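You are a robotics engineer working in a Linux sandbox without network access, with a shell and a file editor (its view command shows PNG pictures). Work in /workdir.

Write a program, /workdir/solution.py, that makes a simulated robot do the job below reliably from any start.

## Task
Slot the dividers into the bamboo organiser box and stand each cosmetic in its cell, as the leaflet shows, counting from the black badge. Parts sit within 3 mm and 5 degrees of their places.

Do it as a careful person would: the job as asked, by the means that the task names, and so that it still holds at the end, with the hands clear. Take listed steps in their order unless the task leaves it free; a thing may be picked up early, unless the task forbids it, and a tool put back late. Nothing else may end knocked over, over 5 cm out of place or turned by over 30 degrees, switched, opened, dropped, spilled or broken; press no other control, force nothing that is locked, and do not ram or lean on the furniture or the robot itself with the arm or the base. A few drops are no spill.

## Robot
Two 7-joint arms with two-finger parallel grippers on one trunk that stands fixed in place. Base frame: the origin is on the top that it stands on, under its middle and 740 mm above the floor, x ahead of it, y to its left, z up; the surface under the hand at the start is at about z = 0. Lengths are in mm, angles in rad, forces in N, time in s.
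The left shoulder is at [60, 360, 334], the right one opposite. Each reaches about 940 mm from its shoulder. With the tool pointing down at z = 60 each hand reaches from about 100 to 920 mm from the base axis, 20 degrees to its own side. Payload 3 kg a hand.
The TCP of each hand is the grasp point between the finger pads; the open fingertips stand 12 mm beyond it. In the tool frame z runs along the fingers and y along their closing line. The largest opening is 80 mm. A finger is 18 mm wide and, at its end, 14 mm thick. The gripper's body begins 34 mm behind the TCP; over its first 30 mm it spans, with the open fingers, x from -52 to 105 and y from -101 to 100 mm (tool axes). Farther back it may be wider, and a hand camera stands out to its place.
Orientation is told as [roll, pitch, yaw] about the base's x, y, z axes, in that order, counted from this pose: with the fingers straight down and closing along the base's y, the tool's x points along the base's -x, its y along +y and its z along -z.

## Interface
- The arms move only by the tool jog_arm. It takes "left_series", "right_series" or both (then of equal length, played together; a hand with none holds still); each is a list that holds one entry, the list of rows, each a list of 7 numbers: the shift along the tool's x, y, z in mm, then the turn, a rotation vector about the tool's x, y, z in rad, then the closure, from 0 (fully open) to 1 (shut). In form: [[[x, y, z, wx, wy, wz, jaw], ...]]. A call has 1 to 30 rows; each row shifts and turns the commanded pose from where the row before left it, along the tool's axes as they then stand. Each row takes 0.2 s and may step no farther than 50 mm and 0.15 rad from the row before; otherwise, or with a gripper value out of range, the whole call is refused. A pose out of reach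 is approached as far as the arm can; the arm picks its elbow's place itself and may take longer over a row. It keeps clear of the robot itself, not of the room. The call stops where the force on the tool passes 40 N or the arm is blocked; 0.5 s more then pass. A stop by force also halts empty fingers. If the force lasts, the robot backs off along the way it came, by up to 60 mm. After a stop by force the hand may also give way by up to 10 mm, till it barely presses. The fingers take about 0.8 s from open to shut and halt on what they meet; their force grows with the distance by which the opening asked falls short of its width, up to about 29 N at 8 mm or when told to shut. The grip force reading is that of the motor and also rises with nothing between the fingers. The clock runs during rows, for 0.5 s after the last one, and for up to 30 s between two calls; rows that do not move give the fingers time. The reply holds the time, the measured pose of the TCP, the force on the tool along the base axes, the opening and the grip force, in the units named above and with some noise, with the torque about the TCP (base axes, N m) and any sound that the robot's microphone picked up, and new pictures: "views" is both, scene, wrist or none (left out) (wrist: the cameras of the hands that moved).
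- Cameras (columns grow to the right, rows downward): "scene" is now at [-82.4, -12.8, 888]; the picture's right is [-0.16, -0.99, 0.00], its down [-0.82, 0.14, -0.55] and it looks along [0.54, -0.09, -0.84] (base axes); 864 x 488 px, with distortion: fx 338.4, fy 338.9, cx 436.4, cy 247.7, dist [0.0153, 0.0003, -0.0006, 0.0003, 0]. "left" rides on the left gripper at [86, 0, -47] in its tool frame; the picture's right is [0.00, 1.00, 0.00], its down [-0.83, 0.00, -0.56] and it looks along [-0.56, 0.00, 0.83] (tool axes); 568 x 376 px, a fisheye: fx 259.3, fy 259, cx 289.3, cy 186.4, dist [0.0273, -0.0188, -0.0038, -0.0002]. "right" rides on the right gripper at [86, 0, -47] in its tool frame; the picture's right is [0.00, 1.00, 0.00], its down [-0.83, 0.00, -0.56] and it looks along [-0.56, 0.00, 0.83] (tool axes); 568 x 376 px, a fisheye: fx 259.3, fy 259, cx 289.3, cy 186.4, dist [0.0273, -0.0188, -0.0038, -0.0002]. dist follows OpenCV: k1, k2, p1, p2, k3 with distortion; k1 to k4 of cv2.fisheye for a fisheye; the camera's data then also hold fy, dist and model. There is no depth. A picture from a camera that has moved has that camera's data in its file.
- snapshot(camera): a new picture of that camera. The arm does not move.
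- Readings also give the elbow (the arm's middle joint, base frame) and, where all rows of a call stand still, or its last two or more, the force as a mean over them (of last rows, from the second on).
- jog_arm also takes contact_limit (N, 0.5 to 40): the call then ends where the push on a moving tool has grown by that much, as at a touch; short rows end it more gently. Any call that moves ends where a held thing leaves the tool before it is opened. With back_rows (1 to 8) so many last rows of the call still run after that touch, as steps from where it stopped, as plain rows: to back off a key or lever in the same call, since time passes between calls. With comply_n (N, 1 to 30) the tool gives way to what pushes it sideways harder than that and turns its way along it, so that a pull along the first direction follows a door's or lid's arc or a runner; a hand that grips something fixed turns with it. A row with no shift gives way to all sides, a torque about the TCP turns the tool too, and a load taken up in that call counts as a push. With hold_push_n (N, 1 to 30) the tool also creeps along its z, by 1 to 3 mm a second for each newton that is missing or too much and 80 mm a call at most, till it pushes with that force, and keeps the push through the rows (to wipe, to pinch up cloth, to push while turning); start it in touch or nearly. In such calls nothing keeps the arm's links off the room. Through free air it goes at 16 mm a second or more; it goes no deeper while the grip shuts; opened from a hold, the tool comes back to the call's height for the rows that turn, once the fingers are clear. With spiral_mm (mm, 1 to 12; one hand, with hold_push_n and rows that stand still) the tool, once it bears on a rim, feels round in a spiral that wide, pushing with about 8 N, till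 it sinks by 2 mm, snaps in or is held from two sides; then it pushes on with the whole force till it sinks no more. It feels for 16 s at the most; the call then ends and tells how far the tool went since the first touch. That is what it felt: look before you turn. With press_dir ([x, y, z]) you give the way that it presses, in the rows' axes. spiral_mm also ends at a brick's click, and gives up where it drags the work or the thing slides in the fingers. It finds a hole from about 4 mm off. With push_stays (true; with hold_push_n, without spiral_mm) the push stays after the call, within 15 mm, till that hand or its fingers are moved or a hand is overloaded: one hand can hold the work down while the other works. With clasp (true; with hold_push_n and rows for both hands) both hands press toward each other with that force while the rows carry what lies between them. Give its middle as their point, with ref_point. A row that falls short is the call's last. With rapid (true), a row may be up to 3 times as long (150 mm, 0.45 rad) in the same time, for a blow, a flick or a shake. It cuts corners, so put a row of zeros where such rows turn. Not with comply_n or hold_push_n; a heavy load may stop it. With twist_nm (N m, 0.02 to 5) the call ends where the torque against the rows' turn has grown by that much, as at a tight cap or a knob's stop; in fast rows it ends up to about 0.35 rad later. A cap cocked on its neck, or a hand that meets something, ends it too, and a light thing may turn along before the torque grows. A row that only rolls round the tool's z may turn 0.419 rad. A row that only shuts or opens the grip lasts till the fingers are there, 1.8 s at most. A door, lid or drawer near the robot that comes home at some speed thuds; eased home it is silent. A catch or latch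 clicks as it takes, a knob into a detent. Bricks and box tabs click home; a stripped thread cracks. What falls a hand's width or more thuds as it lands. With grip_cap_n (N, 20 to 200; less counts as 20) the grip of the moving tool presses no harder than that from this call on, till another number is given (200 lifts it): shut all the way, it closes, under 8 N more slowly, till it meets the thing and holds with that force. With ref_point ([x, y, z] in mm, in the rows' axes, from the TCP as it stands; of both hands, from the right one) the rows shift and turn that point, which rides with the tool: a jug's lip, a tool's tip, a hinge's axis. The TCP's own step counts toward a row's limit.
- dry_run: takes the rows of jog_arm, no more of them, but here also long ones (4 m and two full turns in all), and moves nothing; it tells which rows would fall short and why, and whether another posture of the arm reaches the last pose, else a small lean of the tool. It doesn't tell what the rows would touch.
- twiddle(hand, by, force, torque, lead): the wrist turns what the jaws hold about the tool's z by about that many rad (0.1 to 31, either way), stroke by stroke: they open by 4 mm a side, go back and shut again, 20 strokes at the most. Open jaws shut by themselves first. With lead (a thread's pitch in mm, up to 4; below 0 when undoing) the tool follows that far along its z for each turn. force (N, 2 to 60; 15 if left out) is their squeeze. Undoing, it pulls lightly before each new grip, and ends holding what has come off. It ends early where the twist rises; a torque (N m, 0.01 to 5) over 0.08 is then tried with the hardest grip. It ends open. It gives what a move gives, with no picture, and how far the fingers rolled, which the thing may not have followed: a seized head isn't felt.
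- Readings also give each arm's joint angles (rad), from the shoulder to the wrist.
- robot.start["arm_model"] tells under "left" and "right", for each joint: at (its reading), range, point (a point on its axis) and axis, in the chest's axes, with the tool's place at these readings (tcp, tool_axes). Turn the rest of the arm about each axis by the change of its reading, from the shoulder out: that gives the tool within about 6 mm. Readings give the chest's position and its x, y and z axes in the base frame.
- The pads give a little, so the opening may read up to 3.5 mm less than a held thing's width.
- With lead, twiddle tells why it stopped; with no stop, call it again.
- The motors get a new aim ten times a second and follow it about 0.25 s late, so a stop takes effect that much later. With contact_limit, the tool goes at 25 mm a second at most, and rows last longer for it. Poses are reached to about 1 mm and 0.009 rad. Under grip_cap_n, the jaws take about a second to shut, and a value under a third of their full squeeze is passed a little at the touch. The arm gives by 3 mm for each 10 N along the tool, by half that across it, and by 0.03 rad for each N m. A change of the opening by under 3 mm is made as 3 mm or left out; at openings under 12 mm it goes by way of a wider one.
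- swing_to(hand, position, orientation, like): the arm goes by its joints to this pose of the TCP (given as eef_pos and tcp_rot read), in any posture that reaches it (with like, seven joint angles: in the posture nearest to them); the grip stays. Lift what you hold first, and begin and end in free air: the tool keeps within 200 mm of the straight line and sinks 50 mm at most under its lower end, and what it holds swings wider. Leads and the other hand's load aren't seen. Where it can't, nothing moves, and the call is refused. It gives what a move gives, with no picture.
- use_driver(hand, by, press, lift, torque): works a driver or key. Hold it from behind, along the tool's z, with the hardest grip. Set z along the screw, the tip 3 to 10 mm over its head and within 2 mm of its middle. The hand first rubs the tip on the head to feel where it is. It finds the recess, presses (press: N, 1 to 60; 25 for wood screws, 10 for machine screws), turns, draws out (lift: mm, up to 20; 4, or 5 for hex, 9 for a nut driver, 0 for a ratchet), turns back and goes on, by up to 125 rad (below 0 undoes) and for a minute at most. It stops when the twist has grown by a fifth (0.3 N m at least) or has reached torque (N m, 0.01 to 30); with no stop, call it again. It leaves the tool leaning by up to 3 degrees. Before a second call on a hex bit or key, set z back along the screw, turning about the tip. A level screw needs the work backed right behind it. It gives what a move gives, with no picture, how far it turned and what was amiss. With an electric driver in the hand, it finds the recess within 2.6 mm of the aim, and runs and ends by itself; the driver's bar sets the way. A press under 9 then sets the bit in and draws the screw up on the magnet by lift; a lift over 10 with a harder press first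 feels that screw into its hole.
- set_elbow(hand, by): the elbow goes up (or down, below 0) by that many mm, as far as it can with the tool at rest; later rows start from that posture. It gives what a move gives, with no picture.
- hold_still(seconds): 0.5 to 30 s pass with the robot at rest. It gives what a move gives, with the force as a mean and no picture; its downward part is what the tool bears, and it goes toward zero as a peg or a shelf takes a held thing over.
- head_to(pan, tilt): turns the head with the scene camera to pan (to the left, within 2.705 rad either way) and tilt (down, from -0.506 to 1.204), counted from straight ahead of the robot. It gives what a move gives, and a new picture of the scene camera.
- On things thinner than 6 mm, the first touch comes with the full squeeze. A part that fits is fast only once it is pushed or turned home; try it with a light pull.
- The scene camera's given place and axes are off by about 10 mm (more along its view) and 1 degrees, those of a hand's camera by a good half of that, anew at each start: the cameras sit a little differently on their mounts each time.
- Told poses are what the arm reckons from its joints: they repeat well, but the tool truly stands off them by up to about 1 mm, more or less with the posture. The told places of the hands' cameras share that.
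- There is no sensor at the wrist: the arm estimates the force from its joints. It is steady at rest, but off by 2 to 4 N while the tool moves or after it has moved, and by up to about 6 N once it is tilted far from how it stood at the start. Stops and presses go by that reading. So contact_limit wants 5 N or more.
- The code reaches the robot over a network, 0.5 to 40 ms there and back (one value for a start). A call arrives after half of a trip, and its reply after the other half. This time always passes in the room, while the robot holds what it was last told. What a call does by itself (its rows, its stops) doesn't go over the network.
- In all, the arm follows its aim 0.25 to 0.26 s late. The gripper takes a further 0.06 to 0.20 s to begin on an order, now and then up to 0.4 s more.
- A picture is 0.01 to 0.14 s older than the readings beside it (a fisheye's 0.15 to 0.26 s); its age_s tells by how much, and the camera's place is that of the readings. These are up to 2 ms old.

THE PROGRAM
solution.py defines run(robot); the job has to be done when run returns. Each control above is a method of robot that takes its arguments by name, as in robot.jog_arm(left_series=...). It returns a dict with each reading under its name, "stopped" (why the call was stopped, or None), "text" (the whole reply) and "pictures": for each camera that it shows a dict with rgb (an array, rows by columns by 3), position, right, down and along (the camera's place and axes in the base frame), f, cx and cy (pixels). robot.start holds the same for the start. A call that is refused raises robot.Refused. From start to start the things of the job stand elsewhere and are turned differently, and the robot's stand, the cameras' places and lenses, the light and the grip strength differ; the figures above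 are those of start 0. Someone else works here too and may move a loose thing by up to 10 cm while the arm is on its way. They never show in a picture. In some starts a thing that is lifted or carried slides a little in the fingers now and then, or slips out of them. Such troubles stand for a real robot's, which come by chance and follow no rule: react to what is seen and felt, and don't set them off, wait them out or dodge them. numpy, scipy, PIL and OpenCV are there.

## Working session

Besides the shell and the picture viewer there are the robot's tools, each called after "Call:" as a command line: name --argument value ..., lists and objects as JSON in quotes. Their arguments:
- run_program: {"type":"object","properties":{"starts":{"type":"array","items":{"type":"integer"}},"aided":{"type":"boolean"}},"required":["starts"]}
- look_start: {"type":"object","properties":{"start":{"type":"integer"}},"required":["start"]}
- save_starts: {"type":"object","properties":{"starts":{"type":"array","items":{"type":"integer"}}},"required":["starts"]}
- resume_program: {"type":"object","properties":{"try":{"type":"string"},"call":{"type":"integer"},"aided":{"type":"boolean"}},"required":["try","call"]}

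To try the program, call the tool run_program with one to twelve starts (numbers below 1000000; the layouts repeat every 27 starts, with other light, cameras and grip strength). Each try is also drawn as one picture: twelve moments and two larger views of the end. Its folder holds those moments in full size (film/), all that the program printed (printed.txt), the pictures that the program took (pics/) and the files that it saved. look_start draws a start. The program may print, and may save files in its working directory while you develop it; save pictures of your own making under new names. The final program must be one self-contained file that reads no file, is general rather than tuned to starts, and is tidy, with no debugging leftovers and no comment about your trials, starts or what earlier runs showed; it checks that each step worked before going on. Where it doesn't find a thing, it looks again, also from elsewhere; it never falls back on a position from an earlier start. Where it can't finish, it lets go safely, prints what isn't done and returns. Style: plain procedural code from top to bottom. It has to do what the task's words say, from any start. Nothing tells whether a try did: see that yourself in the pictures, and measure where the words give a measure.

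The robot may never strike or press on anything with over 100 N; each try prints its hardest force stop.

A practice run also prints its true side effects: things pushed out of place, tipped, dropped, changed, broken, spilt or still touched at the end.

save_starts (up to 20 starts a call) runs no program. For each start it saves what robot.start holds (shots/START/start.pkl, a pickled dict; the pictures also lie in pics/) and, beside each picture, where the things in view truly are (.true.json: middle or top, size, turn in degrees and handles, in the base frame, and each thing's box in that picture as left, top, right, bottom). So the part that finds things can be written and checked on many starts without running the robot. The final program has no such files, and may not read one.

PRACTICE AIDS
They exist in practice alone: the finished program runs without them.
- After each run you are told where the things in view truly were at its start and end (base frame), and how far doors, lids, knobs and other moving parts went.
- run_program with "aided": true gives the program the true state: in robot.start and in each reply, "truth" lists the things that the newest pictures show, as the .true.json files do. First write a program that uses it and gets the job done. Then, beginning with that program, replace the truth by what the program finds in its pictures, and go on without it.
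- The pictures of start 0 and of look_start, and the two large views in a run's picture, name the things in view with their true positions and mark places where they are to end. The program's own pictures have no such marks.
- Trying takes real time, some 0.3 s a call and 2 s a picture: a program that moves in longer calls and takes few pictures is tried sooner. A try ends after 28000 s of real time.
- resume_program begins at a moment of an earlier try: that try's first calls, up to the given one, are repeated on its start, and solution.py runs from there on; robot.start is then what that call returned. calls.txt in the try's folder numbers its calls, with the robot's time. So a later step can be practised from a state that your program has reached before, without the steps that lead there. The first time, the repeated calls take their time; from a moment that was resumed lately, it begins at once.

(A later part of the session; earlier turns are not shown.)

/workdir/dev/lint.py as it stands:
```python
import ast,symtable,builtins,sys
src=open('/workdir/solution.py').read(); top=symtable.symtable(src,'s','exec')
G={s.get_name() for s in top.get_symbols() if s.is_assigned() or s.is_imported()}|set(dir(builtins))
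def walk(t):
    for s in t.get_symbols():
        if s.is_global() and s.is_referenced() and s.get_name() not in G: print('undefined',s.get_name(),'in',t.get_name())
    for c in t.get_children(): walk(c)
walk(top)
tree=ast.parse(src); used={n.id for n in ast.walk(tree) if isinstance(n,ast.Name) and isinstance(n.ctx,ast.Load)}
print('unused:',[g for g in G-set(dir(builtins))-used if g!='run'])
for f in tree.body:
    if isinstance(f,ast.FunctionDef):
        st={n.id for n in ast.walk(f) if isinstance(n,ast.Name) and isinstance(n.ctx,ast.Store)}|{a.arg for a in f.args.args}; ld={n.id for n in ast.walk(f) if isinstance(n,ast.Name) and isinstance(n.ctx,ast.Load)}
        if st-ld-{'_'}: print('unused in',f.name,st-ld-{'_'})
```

```bash
cd /workdir && cut -c1-150 runs/012_start7/log.txt | grep -v locate | head -70
```

```text
  28 calibrate (left) -> 50.14 1.2s
  57 calibrate (right) -> 50.05 1.2s
  81 read_leaflet () -> ((-60,40),(-20,40),(20,40),(60,40),(-60,0),(-20,0),(60,0),(-60,-40),(20,-40),(60,-40)) 0.8s
 114 survey () -> None 9.1s
 114 prepare () -> None 13.3s
 120    close_on white long divider <[ 632.7 -186.8   26.1] y-45.2 t0.0> err[-0.3  0.2  0.1] true y135.0 t0 -> None m [0.9 0.9]
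 125    check_grip white long divider <[453.2 -42.5  82.1] y-45.0 t0.2> err[0.2 0.5 0.1] true y135.0 t0 -> None m [0.79 0.49 0.56 0.69]
 129    lower white long divider <[452.9 -42.   31.9] y-44.9 t0.1> err[ -0.1   1.  -50.1] true y135.0 t0 -> True m []
 133    confirm white long divider <[452.8 -42.8  32.1] y135.1 t0.0> err[-0.2 -0.8  0.1] true y135.0 t0 -> True m [0.87]
 133 deal_with (white long divider) -> None 0.5s
 139    close_on white long divider <[ 671.7 -148.1   26.1] y134.7 t0.0> err[-0.3 -0.1  0.1] true y135.0 t0 -> None m [0.9 0.9]
 144    check_grip white long divider <[481.2 -14.5  81.6] y134.8 t0.1> err[0.2 0.5 0.6] true y135.0 t0 -> None m [0.87]
 148    lower white long divider <[481.4 -14.1  32. ] y135.0 t0.1> err[28.4 27.9 -0. ] true y135.0 t0 -> True m []
 152    confirm white long divider <[481.4 -14.6  32.1] y135.1 t0.0> err[-0.6  0.4  0.1] true y135.0 t0 -> True m [0.91]
 152 deal_with (white long divider) -> None 0.4s
 158    close_on black short divider <[ 590.4 -229.4   26.1] y-45.0 t0.0> err[0.4 0.6 0.1] true y135.0 t0 -> None m [0.98 0.98]
 163    check_grip black short divider <[467.5 -28.7  82.6] y-135.1 t3.3> err[0.5 0.3 0.6] true y45.0 t0 -> None m [0.77 0.53 0.5  0.38]
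 167    lower black short divider <[468.3 -28.6  33. ] y-135.0 t0.4> err[  1.3   0.4 -49. ] true y45.0 t0 -> True m []
 171    confirm black short divider <[467.  -28.4  32.1] y-135.0 t0.0> err[-1.   0.6  0.1] true y45.0 t0 -> True m [0.76]
 171 deal_with (black short divider) -> None 0.4s
 177    close_on black short divider <[ 551.6 -268.3   26.1] y134.9 t0.0> err[-0.4  0.7  0.1] true y135.0 t0 -> None m [0.96 0.96]
 182    check_grip black short divider <[494.9 -57.2  82.4] y-135.1 t0.5> err[-0.1 -0.2  0.4] true y-135.0 t0 -> None m [0.89]
 186    lower black short divider <[495.5 -56.6  32.7] y-134.8 t0.2> err[ 27.5 -27.6   0.7] true y45.0 t0 -> True m []
 190    confirm black short divider <[496.4 -56.8  32.1] y-134.7 t0.0> err[0.4 0.2 0.1] true y-135.0 t0 -> True m [0.83]
 190 deal_with (black short divider) -> None 0.3s
 196    close_on black short divider <[ 512.8 -307.1   26.1] y134.8 t0.0> err[-0.2  0.9  0.1] true y135.0 t0 -> None m [0.94 0.94]
 201    check_grip black short divider <[439.   -0.5  83. ] y45.1 t0.9> err[-0.   0.5  1. ] true y45.0 t0 -> None m [0.79 0.51 0.42 0.43]
 205    lower black short divider <[439.7  -0.5  33.5] y45.4 t0.3> err[-28.3  28.5   1.5] true y45.0 t2 -> True m []
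 209    confirm black short divider <[438.9  -0.7  32.1] y-134.5 t0.0> err[-1.1  0.3  0.1] true y46.0 t0 -> True m [0.8]
 209 deal_with (black short divider) -> None 0.4s
 216    close_on purple varnish <[400.  116.7  45.1] y-11.4 t0.0> err[-0.  -0.3  0.1] true y135.0 t0 -> None m [0.92 0.92]
 221    check_grip purple varnish <[425.3 -41.7 103.6] y-14.4 t1.3> err[0.3 1.3 2.6] true y132.0 t1 -> None m [0.98]
 226    check_grip purple varnish <[426.8 -43.6  53. ] y-14.4 t0.5> err[0.8 1.4 2. ] true y132.0 t2 -> None m [0.72 0.46 0.42 0.57]
 226    lower purple varnish <[426.8 -43.6  53. ] y-14.4 t0.5> err[0.8 1.4 2. ] true y132.0 t2 -> True m [0.72 0.46 0.42 0.57]
 230    confirm purple varnish <[426.1 -43.8  51.1] y135.6 t0.0> err[1.1 0.2 0.1] true y132.0 t0 -> True m [0.76]
 230 deal_with (purple varnish) -> None 0.5s
 236    close_on red varnish <[297.5 113.3  45.1] y-69.0 t0.0> err[0.5 0.3 0.1] true y135.0 t0 -> None m [0.84 0.86]
 241    check_grip red varnish <[484.1 -98.4 103. ] y-66.8 t0.7> err[0.1 1.6 1. ] true y137.0 t0 -> None m [0.98]
 244    lower red varnish <[483.8 -98.   52.4] y-66.9 t0.5> err[ -0.2   2.  -49.6] true y137.0 t0 -> True m []
 246 ERR deal_with the left hand did not get to its aim: None
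 247 free_hands () -> None 0.0s
 278 survey () -> None 1.2s
 284    close_on teal varnish <[240.3 -42.2  45.1] y-75.6 t0.0> err[ 0.3 -0.2  0.1] true y135.0 t0 -> None m [0.79 0.82]
 289    check_grip teal varnish <[454.5 -72.6 103.8] y-74.8 t0.7> err[ 0.5 -0.6  3.8] true y136.0 t1 -> None m [0.2  0.38 0.23 0.56]
 294    check_grip teal varnish <[454.4 -73.5  56.8] y-74.3 t5.6> err[ 0.4 -3.5  5.8] true y136.0 t1 -> None m [0.81 0.5  0.92]
 294    lower teal varnish <[454.4 -73.5  56.8] y-74.3 t5.6> err[ 0.4 -3.5  5.8] true y136.0 t1 -> False m [0.81 0.5  0.92]
 298    check_grip teal varnish <[453.9 -70.6 104. ] y-74.7 t3.6> err[ 0.9 -3.6  9. ] true y136.0 t6 -> None m [0.78 0.26 0.35 0.47]
 303    check_grip teal varnish <[454.3 -71.7  56.8] y-74.4 t0.2> err[ 0.3 -3.7  5.8] true y136.0 t2 -> None m [0.88]
 303    lower teal varnish <[454.3 -71.7  56.8] y-74.4 t0.2> err[ 0.3 -3.7  5.8] true y136.0 t2 -> False m [0.88]
 307    check_grip teal varnish <[453.6 -71.1  99.5] y-74.4 t4.1> err[ 0.6 -3.1  3.5] true y136.0 t2 -> None m [0.82 0.88 0.5  0.9 ]
 312    check_grip teal varnish <[453.6 -72.5  55.8] y-74.4 t0.4> err[ 0.6 -3.5  4.8] true y136.0 t2 -> None m [0.5  0.   0.59 0.29]
 312    lower teal varnish <[453.6 -72.5  55.8] y-74.4 t0.4> err[ 0.6 -3.5  4.8] true y136.0 t2 -> False m [0.5  0.   0.59 0.29]
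 313 ERR deal_with the teal varnish does not go in
 318    check_grip teal varnish <[ 383.5 -139.5   63.2] y-75.3 t1.8> err[ 0.5 -2.5  3.2] true y135.0 t2 -> None m [0.95]
 323    check_grip teal varnish <[ 383.1 -139.    47.1] y-75.0 t1.2> err[ 0.1 -1.   1.1] true y136.0 t4 -> None m [0.98]
 323    lower teal varnish <[ 383.1 -139.    47.1] y-75.0 t1.2> err[ 0.1 -1.   1.1] true y136.0 t4 -> True m [0.98]
 325 set_down (right,<[ -3.3   0.3 -26.8] y-180.0 t1.2>) -> None 0.2s
 326 free_hands () -> None 0.2s
 357 survey () -> None 1.2s
 363    close_on yellow varnish <[244.5  60.7  45.1] y-8.1 t0.0> err[0.5 0.7 0.1] true y135.0 t0 -> None m [0.92 0.92]
 368    check_grip yellow varnish <[397.9 -16.4  99.9] y-6.9 t1.2> err[ 0.9 -0.4 -1.1] true y136.0 t1 -> None m [0.81 0.39 0.41 0.4 ]
 371    lower yellow varnish <[397.6 -15.6  50.1] y-6.9 t0.2> err[-27.4  28.4  -0.9] true y132.0 t0 -> True m []
 375    confirm yellow varnish <[398.5 -13.4  51.1] y135.5 t0.0> err[0.5 0.6 0.1] true y136.0 t0 -> False m [0.8]
 393    confirm yellow varnish <[398.  -13.4  51.1] y135.5 t0.0> err[0.  0.6 0.1] true y136.0 t0 -> True m [0.82]
 393 inspect ((yellow varnish)) -> None 0.5s
 393 deal_with (yellow varnish) -> None 1.0s
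 400    close_on red varnish <[482.8 -99.9  52.4] y-67.0 t0.5> err[-0.2 -0.9  1.4] true y137.0 t0 -> None m [0.71 0.7 ]
 405    check_grip red varnish <[482.7 -99.2 103.4] y-67.0 t0.5> err[-0.3 -1.2  3.4] true y137.0 t1 -> None m [0.54 0.39 0.26 0.46]
 410    check_grip red varnish <[482.5 -99.5  54.7] y-67.0 t0.9> err[-0.5 -1.5  3.7] true y137.0 t1 -> None m [0.88]
 410    lower red varnish <[482.5 -99.5  54.7] y-67.0 t0.9> err[-0.5 -1.5  3.7] true y137.0 t1 -> False m [0.88]
```

```bash
cd /workdir && wc -l src/*.py && ls dev runs && cat dev/build.sh && cat src/a_model.py
```

```text
  230 src/a_model.py
  214 src/b_vision.py
  156 src/c_search.py
  192 src/d_motion.py
  204 src/e_setup.py
  126 src/f_watch.py
  214 src/g_handle.py
  109 src/h_rescue.py
   97 src/y_run.py
   76 src/z_dev.py
 1618 total
dev:
acc.py
build.sh
cal.pkl
cal0.py
col.pkl
col.py
ed.py
lib0.py
lib1.py
lint.py
m.png
m2.png
mont.py
off.py
over.py
over0.png
over1.png
over2.png
t.py
t2.py
trace.txt
v0.py
x1.py

runs:
002_start1
004_start0
005_start0
006_start0
006_start1
006_start10
006_start2
006_start3
006_start7
007_start0
008_start2
008_start7
009_start2
009_start7
010_start2
010_start7
011_start7
012_start7
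#!/bin/bash
# build.sh [final | extra dev files]
cd /workdir
if [ "$1" = final ]; then cat src/[a-y]_*.py > solution.py
else ( cat src/[a-y]_*.py; echo; echo "TRACE = '''$(cat dev/trace.txt)'''.split()"; cat src/z_dev.py "$@" ) > solution.py; fi
python3 dev/lint.py && wc -l solution.py
"""Slots the dividers into the bamboo organiser and stands each cosmetic in its cell.

The hand cameras are calibrated on the rim of the empty box, the plan is read from the leaflet
and the parts are found by fitting their shapes to pictures. Lengths are in mm, angles in rad,
and a pose is a 4 x 4 matrix. `job` holds all that is known of the robot and the table.
"""
import itertools
from types import SimpleNamespace

import cv2
import numpy as np
from scipy import ndimage, optimize
from scipy.spatial import KDTree
from scipy.spatial.transform import Rotation

UP = np.array([0.0, 0.0, 1.0])
POINT_DOWN = np.diag([-1.0, 1.0, -1.0, 1.0])

# The box has its origin in the middle of its rim and its badge on the -y wall.
BOX_HEIGHT = 42.0
BOX_DEPTH = 36.0
BOX_OUTER = (84.0, 64.0)
BOX_INNER = (78.0, 58.0)
CELLS = [(x, y) for y in (40, 0, -40) for x in (-60, -20, 20, 60)]
STEPS = ("long divider", "short divider", "varnish", "lipstick", "balm")

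# Dividers: half length, colour, notches along the length, the edge they open to, slots (x, y, yaw).
DIVIDERS = {
    "long divider": (77.5, "white", (-40, 0, 40), 1, [(0, 20, 0), (0, -20, 0)]),
    "short divider": (57.5, "black", (-20, 20), -1, [(x, 0, np.pi / 2) for x in (0, -40, 40)]),
}
KIT = [(kind, colour) for kind, colours in (("varnish", "red teal purple yellow"), ("lipstick", "pink red orange"),
                                            ("balm", "green blue yellow")) for colour in colours.split()]
# Cosmetics: the profile from foot to top as (radius, height, colour of the stretch up to there).
PROFILES = {
    "varnish": [(0, 0, None), (14.4, 0, "own"), (14.4, 29, "own"), (8.2, 36, "own"),
                (8.2, 74, "black"), (0, 74, "black")],
    "lipstick": [(0, 0, None), (11.5, 0, "own"), (11.5, 25, "own"), (11.5, 31, "gold"),
                 (11.5, 76, "own"), (0, 76, "own")],
    "balm": [(0, 0, None), (14.0, 0, "white"), (14.0, 28, "white"), (14.0, 60, "own"),
             (11.5, 62, "own"), (0, 62, "own")],
}
# Ranges of hue (degrees) and saturation, in a picture that is balanced on the mat.
HUES = {"pink": (-45, 0, 0.3, 0.6), "red": (-14, 12, 0.53, 1), "orange": (11, 34, 0.53, 1),
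        "yellow": (30, 70, 0.4, 1), "green": (85, 145, 0.25, 1), "teal": (150, 203, 0.2, 1),
        "blue": (205, 257, 0.25, 1), "purple": (255, 314, 0.33, 1), "gold": (8, 60, 0.3, 1)}
# Colour labels are bits, so that a pixel of doubtful colour can carry two.
LABELS = {name: 1 << i for i, name in enumerate(["mat", "white", "black", *HUES])}
MAT_COLOUR = np.array([1.112, 0.890, 1.0])


# The hand camera's place in the tool frame, and its line of sight clear of the fingers.
EYE = np.array([86.0, 0.0, -47.0])
SIGHT = np.array([-0.37, 0.0, 0.93])

# How freely a fit may shift along and turn about three axes.
FIXED = (0.5, 0.5, 0.01, 1e-4, 1e-4, 0.003)
ON_TABLE = (30, 30, 0.01, 1e-4, 1e-4, 0.3)
IN_HAND = (1.5, 0.5, 4, 0.01, 0.06, 0.01)
ANY_WAY = (10, 10, 10, 0.4, 0.4, 0.4)
# Confidence in a fit: enough to go by, and enough to look no further.
LIKELY, SURE = 0.25, 0.42
MOST_TRIES = 10


# ---------------------------------------------------------------- geometry

def pose(place=(0, 0, 0), turn=(0, 0, 0)):
    frame = np.eye(4)
    frame[:3, :3] = Rotation.from_rotvec(turn).as_matrix()
    frame[:3, 3] = place
    return frame


def tool_pose(place, yaw, pitch=0.0, roll=0.0):
    return pose(place, (0, 0, yaw)) @ pose(turn=(roll, pitch, 0)) @ POINT_DOWN


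def out_of(frame, points):
    return np.asarray(points) @ frame[:3, :3].T + frame[:3, 3]


def into(frame, points):
    return (points - frame[:3, 3]) @ frame[:3, :3]


def between(first, second):
    """The second pose as seen from the first."""
    return np.linalg.solve(first, second)


def unit(vectors):
    return vectors / (np.linalg.norm(vectors, axis=-1, keepdims=True) + 1e-9)


def turn_of(frame):
    return Rotation.from_matrix(frame[:3, :3]).as_rotvec()


def yaw_of(frame):
    return np.arctan2(frame[1, 0], frame[0, 0])


def tilt_of(frame):
    return np.arccos(np.clip(frame[2, 2], -1, 1))


def wrapped(angle):
    return (angle + np.pi) % (2 * np.pi) - np.pi


def spaced(low, high, step):
    return np.linspace(low, high, int(np.ceil(abs(high - low) / step)) + 1)


def lattice(xs, ys, zs):
    return np.stack(np.meshgrid(xs, ys, zs, indexing="ij"), -1).astype(float)


def block_points(low, high, step):
    return lattice(*[spaced(a, b, step) for a, b in zip(low, high)]).reshape(-1, 3)


# ---------------------------------------------------------------- shapes

def new_thing(kind, colour, blocks, skin, edges, sides=(), **more):
    """A thing's shape in its own frame.

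    blocks: corner pairs that enclose it. skin: rows of point, normal and label. edges: rows of
    point, the normals of the two faces that meet there and label. sides: rows of height, radius
    and label along a round wall.
    """
    return SimpleNamespace(
        kind=kind, colour=colour, blocks=np.array(blocks, float), skin=np.array(skin, float),
        edges=np.array(edges, float), sides=np.array(sides, float).reshape(-1, 3),
        pose=None, last_seen=None, goal=None, placed=False, tries=0, doubted=0, **more)


def new_obstacle(kind, low, high, step, frame):
    thing = new_thing(kind, None, [(low, high)], block_points(low, high, step), [])
    thing.pose = frame
    return thing


def new_box():
    (a, b), (c, d) = BOX_OUTER, BOX_INNER
    walls = [((x0, y0, -BOX_HEIGHT), (x1, y1, 0)) for x0, x1, y0, y1 in
             ((-a, a, -b, -d), (-a, a, d, b), (-a, -c, -d, d), (c, a, -d, d))]
    edges = []
    for (half_x, half_y), facing in ((BOX_OUTER, 1), (BOX_INNER, -1)):
        for side in (-1, 1):
            edges += [(x, side * half_y, 0, 0, side * facing, 0, *UP, 0)
                      for x in spaced(4 - half_x, half_x - 4, 3)]
            edges += [(side * half_x, y, 0, side * facing, 0, 0, *UP, 0)
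                      for y in spaced(4 - half_y, half_y - 4, 3)]
    skin = np.vstack([block_points(*wall, 6) for wall in walls])
    return new_thing("box", "bamboo", walls, skin, edges)


def new_divider(kind):
    half, colour, notches, notch_side, _ = DIVIDERS[kind]
    label = LABELS[colour]
    skin, edges = [], []
    for x in spaced(3 - half, half - 3, 5):
        whole = min(abs(x - notch) for notch in notches) > 5
        for side in (-1, 1):
            if whole or side != notch_side:
                skin.append((x, 0, 18 * side, 0, 0, side, label))
                for face in (-1, 1):
                    skin += [(x, 2 * face, z * side, 0, face, 0, label) for z in (4, 13)]
                    edges.append((x, 2 * face, 18 * side, 0, face, 0, 0, 0, side, label))
    for end, side in itertools.product((-1, 1), repeat=2):
        skin += [(end * half, 0, z * side, end, 0, 0, label) for z in (4, 10, 16)]
        edges += [(end * half, 2 * side, z, end, 0, 0, 0, side, 0, label) for z in spaced(-15, 15, 3)]
        for y in spaced(-1, 1, 0.4):
            edges += [(end * half, y, 16.5 * side, end, 0, 0, end, 0, side, label),
                      (end * (half - 1.5), y, 18 * side, end, 0, side, 0, 0, side, label)]
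    return new_thing(kind, colour, [((-half, -2, -18), (half, 2, 18))], skin, edges,
                     height=36.0, half=half, neck=4.0)


def new_cosmetic(kind, colour):
    profile = PROFILES[kind]
    height = profile[-1][1]
    corners = np.array([(radius, z - height / 2) for radius, z, _ in profile])
    normals = unit(np.diff(corners, axis=0))[:, ::-1] * (1, -1)
    spokes = [np.array([[np.cos(a), 0], [np.sin(a), 0], [0, 1]]) for a in np.arange(20) * np.pi / 10]
    blocks, skin, edges, sides = [], [], [], []
    for i, (low, high, normal) in enumerate(zip(corners, corners[1:], normals)):
        label = LABELS[profile[i + 1][2].replace("own", colour)]
        count = int(np.ceil(np.linalg.norm(high - low) / 6))
        for share in (np.arange(count) + 0.5) / count:
            skin += [(*spoke @ (low + share * (high - low)), *spoke @ normal, label) for spoke in spokes]
        if high[1] > low[1]:
            radius = (low[0] + high[0]) / 2
            blocks.append(((-radius, -radius, low[1]), (radius, radius, high[1])))
        if low[0] == high[0]:
            sides += [(z, low[0], label) for z in spaced(low[1] + 2, high[1] - 2, 3)]
        if i and normals[i - 1] @ (high - low) < 0:
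            edges += [(*spoke @ low, *spoke @ normals[i - 1], *spoke @ normal, label) for spoke in spokes]
    return new_thing(kind, colour, blocks, skin, edges, sides,
                     height=float(height), half=corners[:, 0].max(), neck=2 * sides[-1][1])


def hand_blocks(gap):
    """The gripper with its camera and wrist, in the tool frame."""
    blocks = [((-20, -101, -55), (20, 101, -34)), ((-25, -101, -75), (25, 101, -55)),
              ((-31, -101, -105), (31, 101, -75)), ((-52, -18, -92), (-25, 18, -42)),
              ((74, -14, -85), (108, 14, -41)), ((25, -8, -100), (80, 8, -64)),
              ((-52, -52, -280), (52, 52, -105))]
    for thick, low, high in ((14, -8, 12), (17, -13, -8), (21, -19, -13), (26, -34, -19)):
        blocks += [((-9.5, gap / 2, low), (9.5, gap / 2 + thick, high)),
                   ((-9.5, -gap / 2 - thick, low), (9.5, -gap / 2, high))]
    return np.array(blocks, float)


def hand_skin(gap):
    return np.vstack([block_points(low, high, max(8, min(high - low) / 4)) for low, high in hand_blocks(gap)])


def name_of(thing):
    return f"{thing.colour} {thing.kind}"


def others(job, *left_out):
    """All things whose place is known, but for the given ones."""
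    return [thing for thing in (job.box, *job.parts, *job.fixtures, *(arm.hand for arm in job.arms))
            if thing.pose is not None and not any(thing is other for other in left_out)]
```

```bash
cd /workdir && cat src/b_vision.py src/c_search.py
```

```text
# ---------------------------------------------------------------- pictures

def hue_and_saturation(image):
    hsv = cv2.cvtColor(image.astype(np.float32), cv2.COLOR_RGB2HSV)
    return (hsv[..., 0] + 46) % 360 - 46, hsv[..., 1]


def mat_coloured(rgb):
    red, green, blue = np.moveaxis(rgb / (rgb.mean(-1, keepdims=True) + 1), -1, 0)
    magenta = (red + blue) / 2 - green
    return ((magenta > 0.09) & (magenta < 0.25) & (red - blue > -0.15) & (red - blue < 0.45)
            & (rgb.mean(-1) > 45))


def label_pixels(image):
    hue, saturation = hue_and_saturation(image)
    value = image.max(-1)
    magenta = (image[..., 0] + image[..., 2] - 2 * image[..., 1]) / (2 * image.mean(-1) + 1e-3)
    dark = value < np.clip(0.72 * cv2.blur(value, (41, 41)), 0.48, 0.7)
    masks = {"mat": (magenta > 0.09) & (saturation < 0.36),
             "white": (magenta < 0.1) & (saturation < 0.33) & (value > 0.45),
             "black": (dark | ((value < 0.85) & (magenta < 0.09))) & (saturation < 0.4)}
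    for colour, (low, high, least, most) in HUES.items():
        masks[colour] = ((hue >= low) & (hue < high) & (saturation > least) & (saturation <= most)
                         & (saturation * value > 0.13))
    return sum(LABELS[name] * mask for name, mask in masks.items()).astype(np.uint16)


def new_view(picture, camera):
    """Balances a picture on the mat's colour and labels its pixels."""
    raw = cv2.GaussianBlur(picture["rgb"].astype(np.float32), (0, 0), 0.6)
    smooth = cv2.GaussianBlur(raw, (0, 0), 0.8)
    mat = smooth[mat_coloured(smooth) & (smooth.max(-1) < 245)]
    if len(mat) > 2500:
        camera.gain = (MAT_COLOUR / np.median(mat, axis=0)).astype(np.float32)
    axes = np.stack([picture["right"], picture["down"], picture["along"]], 1)
    view = SimpleNamespace(
        camera=camera, told=pose(picture["position"], Rotation.from_matrix(axes).as_rotvec()),
        focal=np.array([picture["f"], picture.get("fy", picture["f"])]),
        centre=np.array([picture["cx"], picture["cy"]]), dist=picture.get("dist", [0] * 4),
        fisheye=picture.get("model") == "fisheye", gain=camera.gain,
        image=raw * camera.gain, labels=label_pixels(smooth * camera.gain))
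    view.pose = view.told @ camera.mount
    view.valid = np.pad(np.ones(np.subtract(raw.shape[:2], 4), bool), 2)
    if view.fisheye:
        rows, columns = np.indices(view.valid.shape)
        view.valid &= np.hypot(columns - view.centre[0], rows - view.centre[1]) < 1.03 * view.focal[0]
        fingertip = project(view, out_of(view.told, (0, 30, 92)))
        view.valid &= rows < fingertip[1] - 8
    return view


def project(view, points):
    local = into(view.pose, points)
    radius = np.hypot(local[..., 0], local[..., 1]) + 1e-9
    if view.fisheye:
        spread, terms = np.arctan2(radius, local[..., 2]), view.dist[:4]
    else:
        spread, terms = np.minimum(radius / np.maximum(local[..., 2], 1), 3), view.dist[:2]
    scale = spread * np.polyval([*terms[::-1], 1], np.minimum(spread ** 2, 2.5)) / radius
    return view.centre + view.focal * local[..., :2] * scale[..., None]


def labels_at(view, points):
    """The labels of the pixels that show these points, and which of the points are in view."""
    rows, columns = view.labels.shape
    pixels = np.clip(np.rint(project(view, points)), 0, (columns - 1, rows - 1)).astype(int)
    return view.labels[pixels[..., 1], pixels[..., 0]], view.valid[pixels[..., 1], pixels[..., 0]]


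def colours_at(view, points):
    """The colours seen at a two-dimensional array of points."""
    return cv2.remap(view.image, project(view, points).astype(np.float32), None, cv2.INTER_CUBIC)


def in_sight(job, view, points, thing=None):
    """Which points are in the picture and not hidden by any known thing but the given one."""
    visible = labels_at(view, points)[1]
    for other in others(job, thing, view.camera.hand):
        if not visible.any():
            break
        start = into(other.pose, points)[:, None, None]
        ray = into(other.pose, view.pose[:3, 3]) - start + 1e-9
        hits = (other.blocks - start) / ray
        enter, leave = hits.min(2).max(-1), hits.max(2).min(-1)
        visible &= ~((enter < leave) & (leave > 0.01) & (enter < 1)).any(1)
    return visible


# ---------------------------------------------------------------- fitting shapes to pictures

def outline(job, view, thing, frame, creases=False):
    """Visible points of a thing's outline, the outward directions across it, and their labels."""
    eye = into(frame, view.pose[:3, 3])
    points, first, second, labels = np.split(thing.edges, (3, 6, 9), axis=1)
    across = unit(np.cross(np.cross(first, second), eye - points))
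    if thing is job.box:
        across *= np.sign((across * first).sum(1))[:, None]
        rows = np.hstack([points, across, labels])
    else:
        across *= np.sign((across * (first + second)).sum(1))[:, None]
        faces_seen = sum((normal * (eye - points)).sum(1) > 0 for normal in (first, second))
        rows = np.hstack([points, across, labels])[(faces_seen == 1) | (creases & (faces_seen == 2))]
    heights, radii, labels = thing.sides[thing.sides[:, 1] < 0.8 * np.hypot(*eye[:2])].T
    for side in (-1, 1):
        angle = np.arctan2(eye[1], eye[0]) + side * np.arccos(radii / (np.hypot(*eye[:2]) + 1e-9))
        cos, sin = np.cos(angle), np.sin(angle)
        rows = np.vstack([rows, np.stack([radii * cos, radii * sin, heights, cos, sin, 0 * cos, labels], 1)])
    rows = rows[in_sight(job, view, out_of(frame, rows[:, :3]), thing)]
    return out_of(frame, rows[:, :3]), rows[:, 3:6] @ frame[:3, :3].T, rows[:, 6].astype(int)


def match_edges(job, view, thing, frame, reach):
    """Looks up to `reach` pixels across the outline for the true edges.

    Gives the points that found one, the directions across (scaled to pixels per mm), the offsets
    in pixels and the number of points that were tried.
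    """
    points, across, labels = outline(job, view, thing, frame, reach <= 2 and thing.kind in DIVIDERS)
    if not len(points):
        return points, across, labels, 0
    pixel = np.linalg.norm(points - view.pose[:3, 3], axis=1, keepdims=True) / view.focal[0]
    step = max(0.25, reach / 16)
    offsets = np.arange(-reach - 4 * step, reach + 4.5 * step, step)
    line = points[:, None] + offsets[:, None] * (across * pixel)[:, None]
    colours = colours_at(view, line)
    drop = colours[:, :-8] - colours[:, 8:]
    strength = np.linalg.norm(drop, axis=-1)
    if reach > 2 and thing is job.box:
        strength = drop[..., 1] - drop[..., 2]
    elif reach > 2:
        own = ndimage.uniform_filter1d(1.0 * (labels_at(view, line)[0] & labels[:, None] > 0), 7)
        strength = np.minimum(strength, 0.4) * (0.15 + own[:, :-8] - own[:, 8:])
    strength = ndimage.gaussian_filter1d(strength * (1 - 0.15 * (offsets[4:-4] / reach) ** 2), 1)
    best = np.clip(strength.argmax(1), 1, strength.shape[1] - 2)
    before, peak, after = (strength[np.arange(len(best)), best + k] for k in (-1, 0, 1))
    found = (peak > 0.05) & (peak > before) & (peak >= after)
    offset = offsets[best + 4] + step * (after - before) / np.maximum(4 * peak - 2 * (before + after), 1e-6)
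    return points[found], (across / pixel)[found], offset[found], len(points)


def solve_robustly(slopes, offsets, scale, drift, spread):
    """The step that explains most offsets, while drift plus step stays within about `spread`."""
    step = np.zeros(len(spread))
    stiffness = 1 / np.square(spread)
    for loosening in (4, 3, 2, 1, 1, 1):
        weighted = slopes.T / ((scale * loosening) ** 2 + (offsets - slopes @ step) ** 2) / 4
        step = np.linalg.solve(weighted @ slopes + np.diag(stiffness), weighted @ offsets - stiffness * drift)
    return step


def shifted(frame, step):
    """A pose moved by a shift and a turn about its own origin, both in base axes."""
    return pose(frame[:3, 3] + step[:3], step[3:6]) @ pose(-frame[:3, 3]) @ frame


def fit(job, views, thing, frame, spread, reaches=(10, 6, 4, 2, 2), axes=np.eye(3)):
    """Moves a pose onto the edges in the pictures. `spread` tells how freely it may shift along
    and turn about each of `axes`. Gives the pose and the share of the outline that matches."""
    drift, match = np.zeros(6), 0.0
    for reach in reaches:
        *found, tried = zip(*[match_edges(job, view, thing, frame, reach) for view in views])
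        points, across, offsets = map(np.concatenate, found)
        if len(points) < 8:
            return frame, 0.0
        slopes = np.hstack([across @ axes, np.cross(points - frame[:3, 3], across) @ axes])
        step = solve_robustly(slopes, offsets, reach / 5, drift, spread)
        frame = shifted(frame, np.r_[axes @ step[:3], axes @ step[3:]])
        drift += step
        match = np.sum(np.abs(offsets - slopes @ step) < 1.2) / sum(tried)
    return frame, match


def fit_mount(job, views, camera):
    """Fits the camera's seat on its hand together with the pose of the box."""
    spread = (100, 100, 100, 1e-4, 1e-4, 1, 6, 6, 6, 0.012, 0.012, 0.012)
    box = job.box
    for reach in (20, 20, 14, 10, 6, 4, 3, 2, 2, 2):
        slopes, offsets = [], []
        for view in views:
            points, across, offset, _ = match_edges(job, view, box, box.pose, reach)
            eye, axes = view.pose[:3, 3], view.pose[:3, :3]
            slopes.append(np.hstack([across, np.cross(points - box.pose[:3, 3], across),
                                     -across @ axes, -np.cross(points - eye, across) @ axes]))
            offsets.append(offset)
        drift = np.r_[np.zeros(6), camera.mount[:3, 3], turn_of(camera.mount)]
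        step = solve_robustly(np.vstack(slopes), np.concatenate(offsets), reach / 5, drift, spread)
        box.pose = shifted(box.pose, step[:6] * (1, 1, 1, 0, 0, 1))
        camera.mount = camera.mount @ pose(step[6:9], step[9:])
        for view in views:
            view.pose = view.told @ camera.mount


def likeness(job, views, thing, frame):
    """How well the colours in and round the outline agree with the thing being at this pose,
    from 0 to 1, or None where too little of it would be seen."""
    points, normals = out_of(frame, thing.skin[:, :3]), thing.skin[:, 3:6] @ frame[:3, :3].T
    wanted, agreeing, spilling = [], [], []
    for view in views:
        facing = (normals * unit(view.pose[:3, 3] - points)).sum(1) > 0.25
        facing[facing] = in_sight(job, view, points[facing], thing)
        labels = thing.skin[facing, 6].astype(int)
        wanted += list(labels)
        agreeing += list(labels_at(view, points[facing])[0] & labels > 0)
        rim, across, labels = outline(job, view, thing, frame)
        spilling += list(labels_at(view, rim + 4 * across)[0] & labels > 0)
    wanted, agreeing = np.array(wanted), np.array(agreeing)
    if np.sum(wanted == LABELS[thing.colour]) < 12 or len(spilling) < 12:
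        return None
    labels, counts = np.unique(wanted, return_counts=True)
    shares = [max(agreeing[wanted == label].mean(), 0.05) for label in labels]
    return np.exp(np.average(np.log(shares), weights=np.sqrt(counts))) * (1 - np.mean(spilling))


# ---------------------------------------------------------------- finding parts

def label_share(views, points, labels):
    """For each point, the share of the views showing it in which it has its label."""
    hits = count = 0
    for view in views:
        seen, valid = labels_at(view, points)
        hits, count = hits + (valid & (seen & labels > 0)), count + valid
    return hits / np.maximum(count, min(len(views), 3))


def on_mat(job, points, margin):
    return (np.abs(into(job.mat, points)[..., :2]) < job.mat_half + margin).all(-1)


def over_box(job, points, margin=0):
    return (np.abs(into(job.box.pose, points)[..., :2]) < np.add(BOX_OUTER, margin)).all(-1)


def taken(job, points, part, margin):
    """Which points lie within a known thing other than the part."""
    within = np.zeros(len(points), bool)
    for thing in others(job, part):
        local = into(thing.pose, points)[:, None]
        within |= ((local > thing.blocks[:, 0] - margin) & (local < thing.blocks[:, 1] + margin)).all(2).any(1)
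    return within


def foot_of(part, frame):
    return out_of(frame, part.edges[:, :3])[:, 2].min()


def floor_at(job, points):
    """The height of the table, the mat or the box's floor under these points."""
    return job.level + np.where(over_box(job, points), BOX_HEIGHT - BOX_DEPTH, -8.0 * ~on_mat(job, points, 0))


def is_upright(part):
    return part.pose is not None and tilt_of(part.pose) < 0.07


def guess_poses(job, views, part, near=None):
    """A few rough poses at which the part would cover pixels of its colours in all views:
    standing or lying anywhere, or in any attitude near a given place."""
    half = job.mat_half + (0 if part.kind in DIVIDERS else 150)
    grid = out_of(job.mat, block_points((*-half, 3), (*half, 63), 6))
    if near is not None:
        grid = grid[np.linalg.norm((grid - near)[:, :2], axis=1) < 110]
    grid = grid[label_share(views, grid, LABELS[part.colour]) > 0.25]
    grid = grid[~taken(job, grid, part, 3)]
    if not len(grid):
        return []
    _, patch, crowd = np.unique(grid[:, :2] // 40, axis=0, return_inverse=True, return_counts=True)
    weight = label_share(views, grid, LABELS[part.colour]) ** 6 / np.sqrt(crowd[patch.ravel()] + 10)
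    dice, count = job.dice, 4000
    skin = dice.choice(part.skin, 48, replace=False)
    halo = skin[:16, :3] + 9 * skin[:16, 3:6] + 9 * unit(skin[:16, :3] / part.blocks.max((0, 1)))
    probes, labels = np.vstack([skin[:, :3] - 2 * skin[:, 3:6], halo]), np.r_[skin[:, 6], skin[:16, 6]].astype(int)

    def rate(places, turns):
        points = places[:, None] + probes @ turns.transpose(0, 2, 1)
        share = label_share(views, points, labels)
        return (share * (points[..., 2] > floor_at(job, points) - 2))[:, :48].mean(1) - 0.7 * share[:, 48:].mean(1)

    angles = dice.uniform((-np.pi, -0.6, -np.pi), (np.pi, 0.6, np.pi), (count, 3))
    resting, lying = dice.random(count) < (1 if near is None else 0.3), dice.random(count) < 0.5
    angles[resting, 0], angles[resting, 1] = lying[resting] * np.pi / 2, 0
    turns = Rotation.from_euler("xyz", angles).as_matrix()
    anchors = dice.choice(part.skin[part.skin[:, 6] == LABELS[part.colour], :3], count) * (0.4, 0.4, 1)
    places = dice.choice(grid, count, p=weight / weight.sum()) - (turns @ anchors[..., None])[..., 0]
    places[resting, 2] = (floor_at(job, places) + np.where(lying, *part.blocks.max((0, 1))[1:]))[resting]
    scores = rate(places, turns)
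    for stride, kept in zip(np.geomspace(8, 0.7, 50), np.geomspace(400, 60, 50).astype(int)):
        best = np.argsort(-scores)[:kept]
        places, turns, scores, resting = places[best], turns[best], scores[best], resting[best]
        steps = dice.normal(0, stride, (kept, 3, 2)) * (dice.random((kept, 3, 2)) < 0.4)
        steps[:, 0] *= 3 if part.kind in DIVIDERS else 1
        steps = turns @ steps
        steps[resting] *= [(1, 0), (1, 0), (0, 1)]
        new_places, new_turns = places + steps[..., 0], Rotation.from_rotvec(steps[..., 1] / 35).as_matrix() @ turns
        new_scores = rate(new_places, new_turns)
        better = new_scores >= scores
        places[better], turns[better], scores[better] = new_places[better], new_turns[better], new_scores[better]
    guesses = []
    for i in np.argsort(-scores):
        if all(np.linalg.norm(places[i] - guess[:3, 3]) > (20 if near is None else 5) for guess in guesses):
            guesses.append(pose(places[i], Rotation.from_matrix(turns[i]).as_rotvec()))
    return guesses[:6]


def right_way_up(job, views, part, frame):
    """Of a divider's pose and the same upside down, the one whose notches show in the pictures."""
    _, _, notches, side, _ = DIVIDERS[part.kind]
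    probes = np.array([[(x + aside, 0, side * z) for aside in (0, -9, 9)] for x in notches for z in (5, 8, 11, 14)])

    def notch_contrast(candidate):
        contrast = [0.0]
        for view in views:
            points = out_of(candidate, probes + (0, np.sign(into(candidate, view.pose[:3, 3])[1]), 0))
            colours = colours_at(view, points)[in_sight(job, view, points[:, 0], part)]
            if abs(unit(into(candidate, view.pose[:3, 3]))[1]) > 0.3:
                contrast += list(np.linalg.norm(colours[:, 1:] - colours[:, :1], axis=2).min(1))
        return np.median(contrast)

    return max((frame, frame @ pose(turn=(np.pi, 0, 0))), key=lambda candidate: (
        notch_contrast(candidate) + 0.03 * candidate[2, 2]))


def at_rest(job, part, frame):
    """The nearest pose in which the part stands, on either end, or lies flat on the floor."""
    standing = abs(frame[2, 2]) > 0.7
    axis = frame[:3, 2] if standing else frame[:3, 1]
    if not standing and part.kind in PROFILES:
        axis = unit(UP - frame[:3, 2] * frame[2, 2])
    axis = axis * np.sign(axis[2])
    frame = shifted(frame, np.r_[0, 0, 0, unit(np.cross(axis, UP)) * np.arccos(min(axis[2], 1))])
    return pose(UP * (floor_at(job, frame[:3, 3]) - foot_of(part, frame))) @ frame


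def refit(job, views, part, frame, spread, reaches=(6, 4, 3, 2, 2)):
    """Fits a part to the views. Gives the confidence in the fit, from 0 to 1, and the pose."""
    frame, match = fit(job, views, part, frame, spread, reaches)
    if part.kind in DIVIDERS:
        frame = right_way_up(job, views, part, frame)
    core = out_of(frame, part.skin[:, :3] - 2 * part.skin[:, 3:6])
    buried = np.mean(taken(job, core, part, 0.5) | (core[:, 2] < floor_at(job, core) - 1))
    return match * (likeness(job, views, part, frame) or 0) * max(1 - 3 * buried, 0), frame


def best_fit(job, views, part, guesses):
    """The best fit near any of the guesses, with a leaning toward poses at rest."""
    best = 0.0, None
    for guess in guesses:
        confidence, frame = refit(job, views, part, guess, ANY_WAY)
        fits = [refit(job, views, part, at_rest(job, part, start), ON_TABLE) for start in (guess, frame)]
        best = max(best, (0.88 * confidence, frame), *fits, key=lambda found: found[0])
    return best


def candidates(job, views, part):
    """Where the part may stand or lie, as pairs of confidence and pose, the best first."""
    found = []
    for guess in guess_poses(job, views, part):
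        nearest = sorted(views, key=lambda view: np.linalg.norm(view.pose[:3, 3] - guess[:3, 3]))[:5]
        confidence, frame = refit(job, nearest, part, guess, ON_TABLE)
        found.append((confidence * newness(job, part, frame), frame))
    return sorted(found, key=lambda candidate: -candidate[0])


def newness(job, part, frame):
    """Discounts a look-alike beside the mat that has been lying there all along."""
    if on_mat(job, frame[:3, 3], 10):
        return 1.0
    return max(1 - 2 * (likeness(job, job.first_views, part, frame) or 0), 0.3)
```

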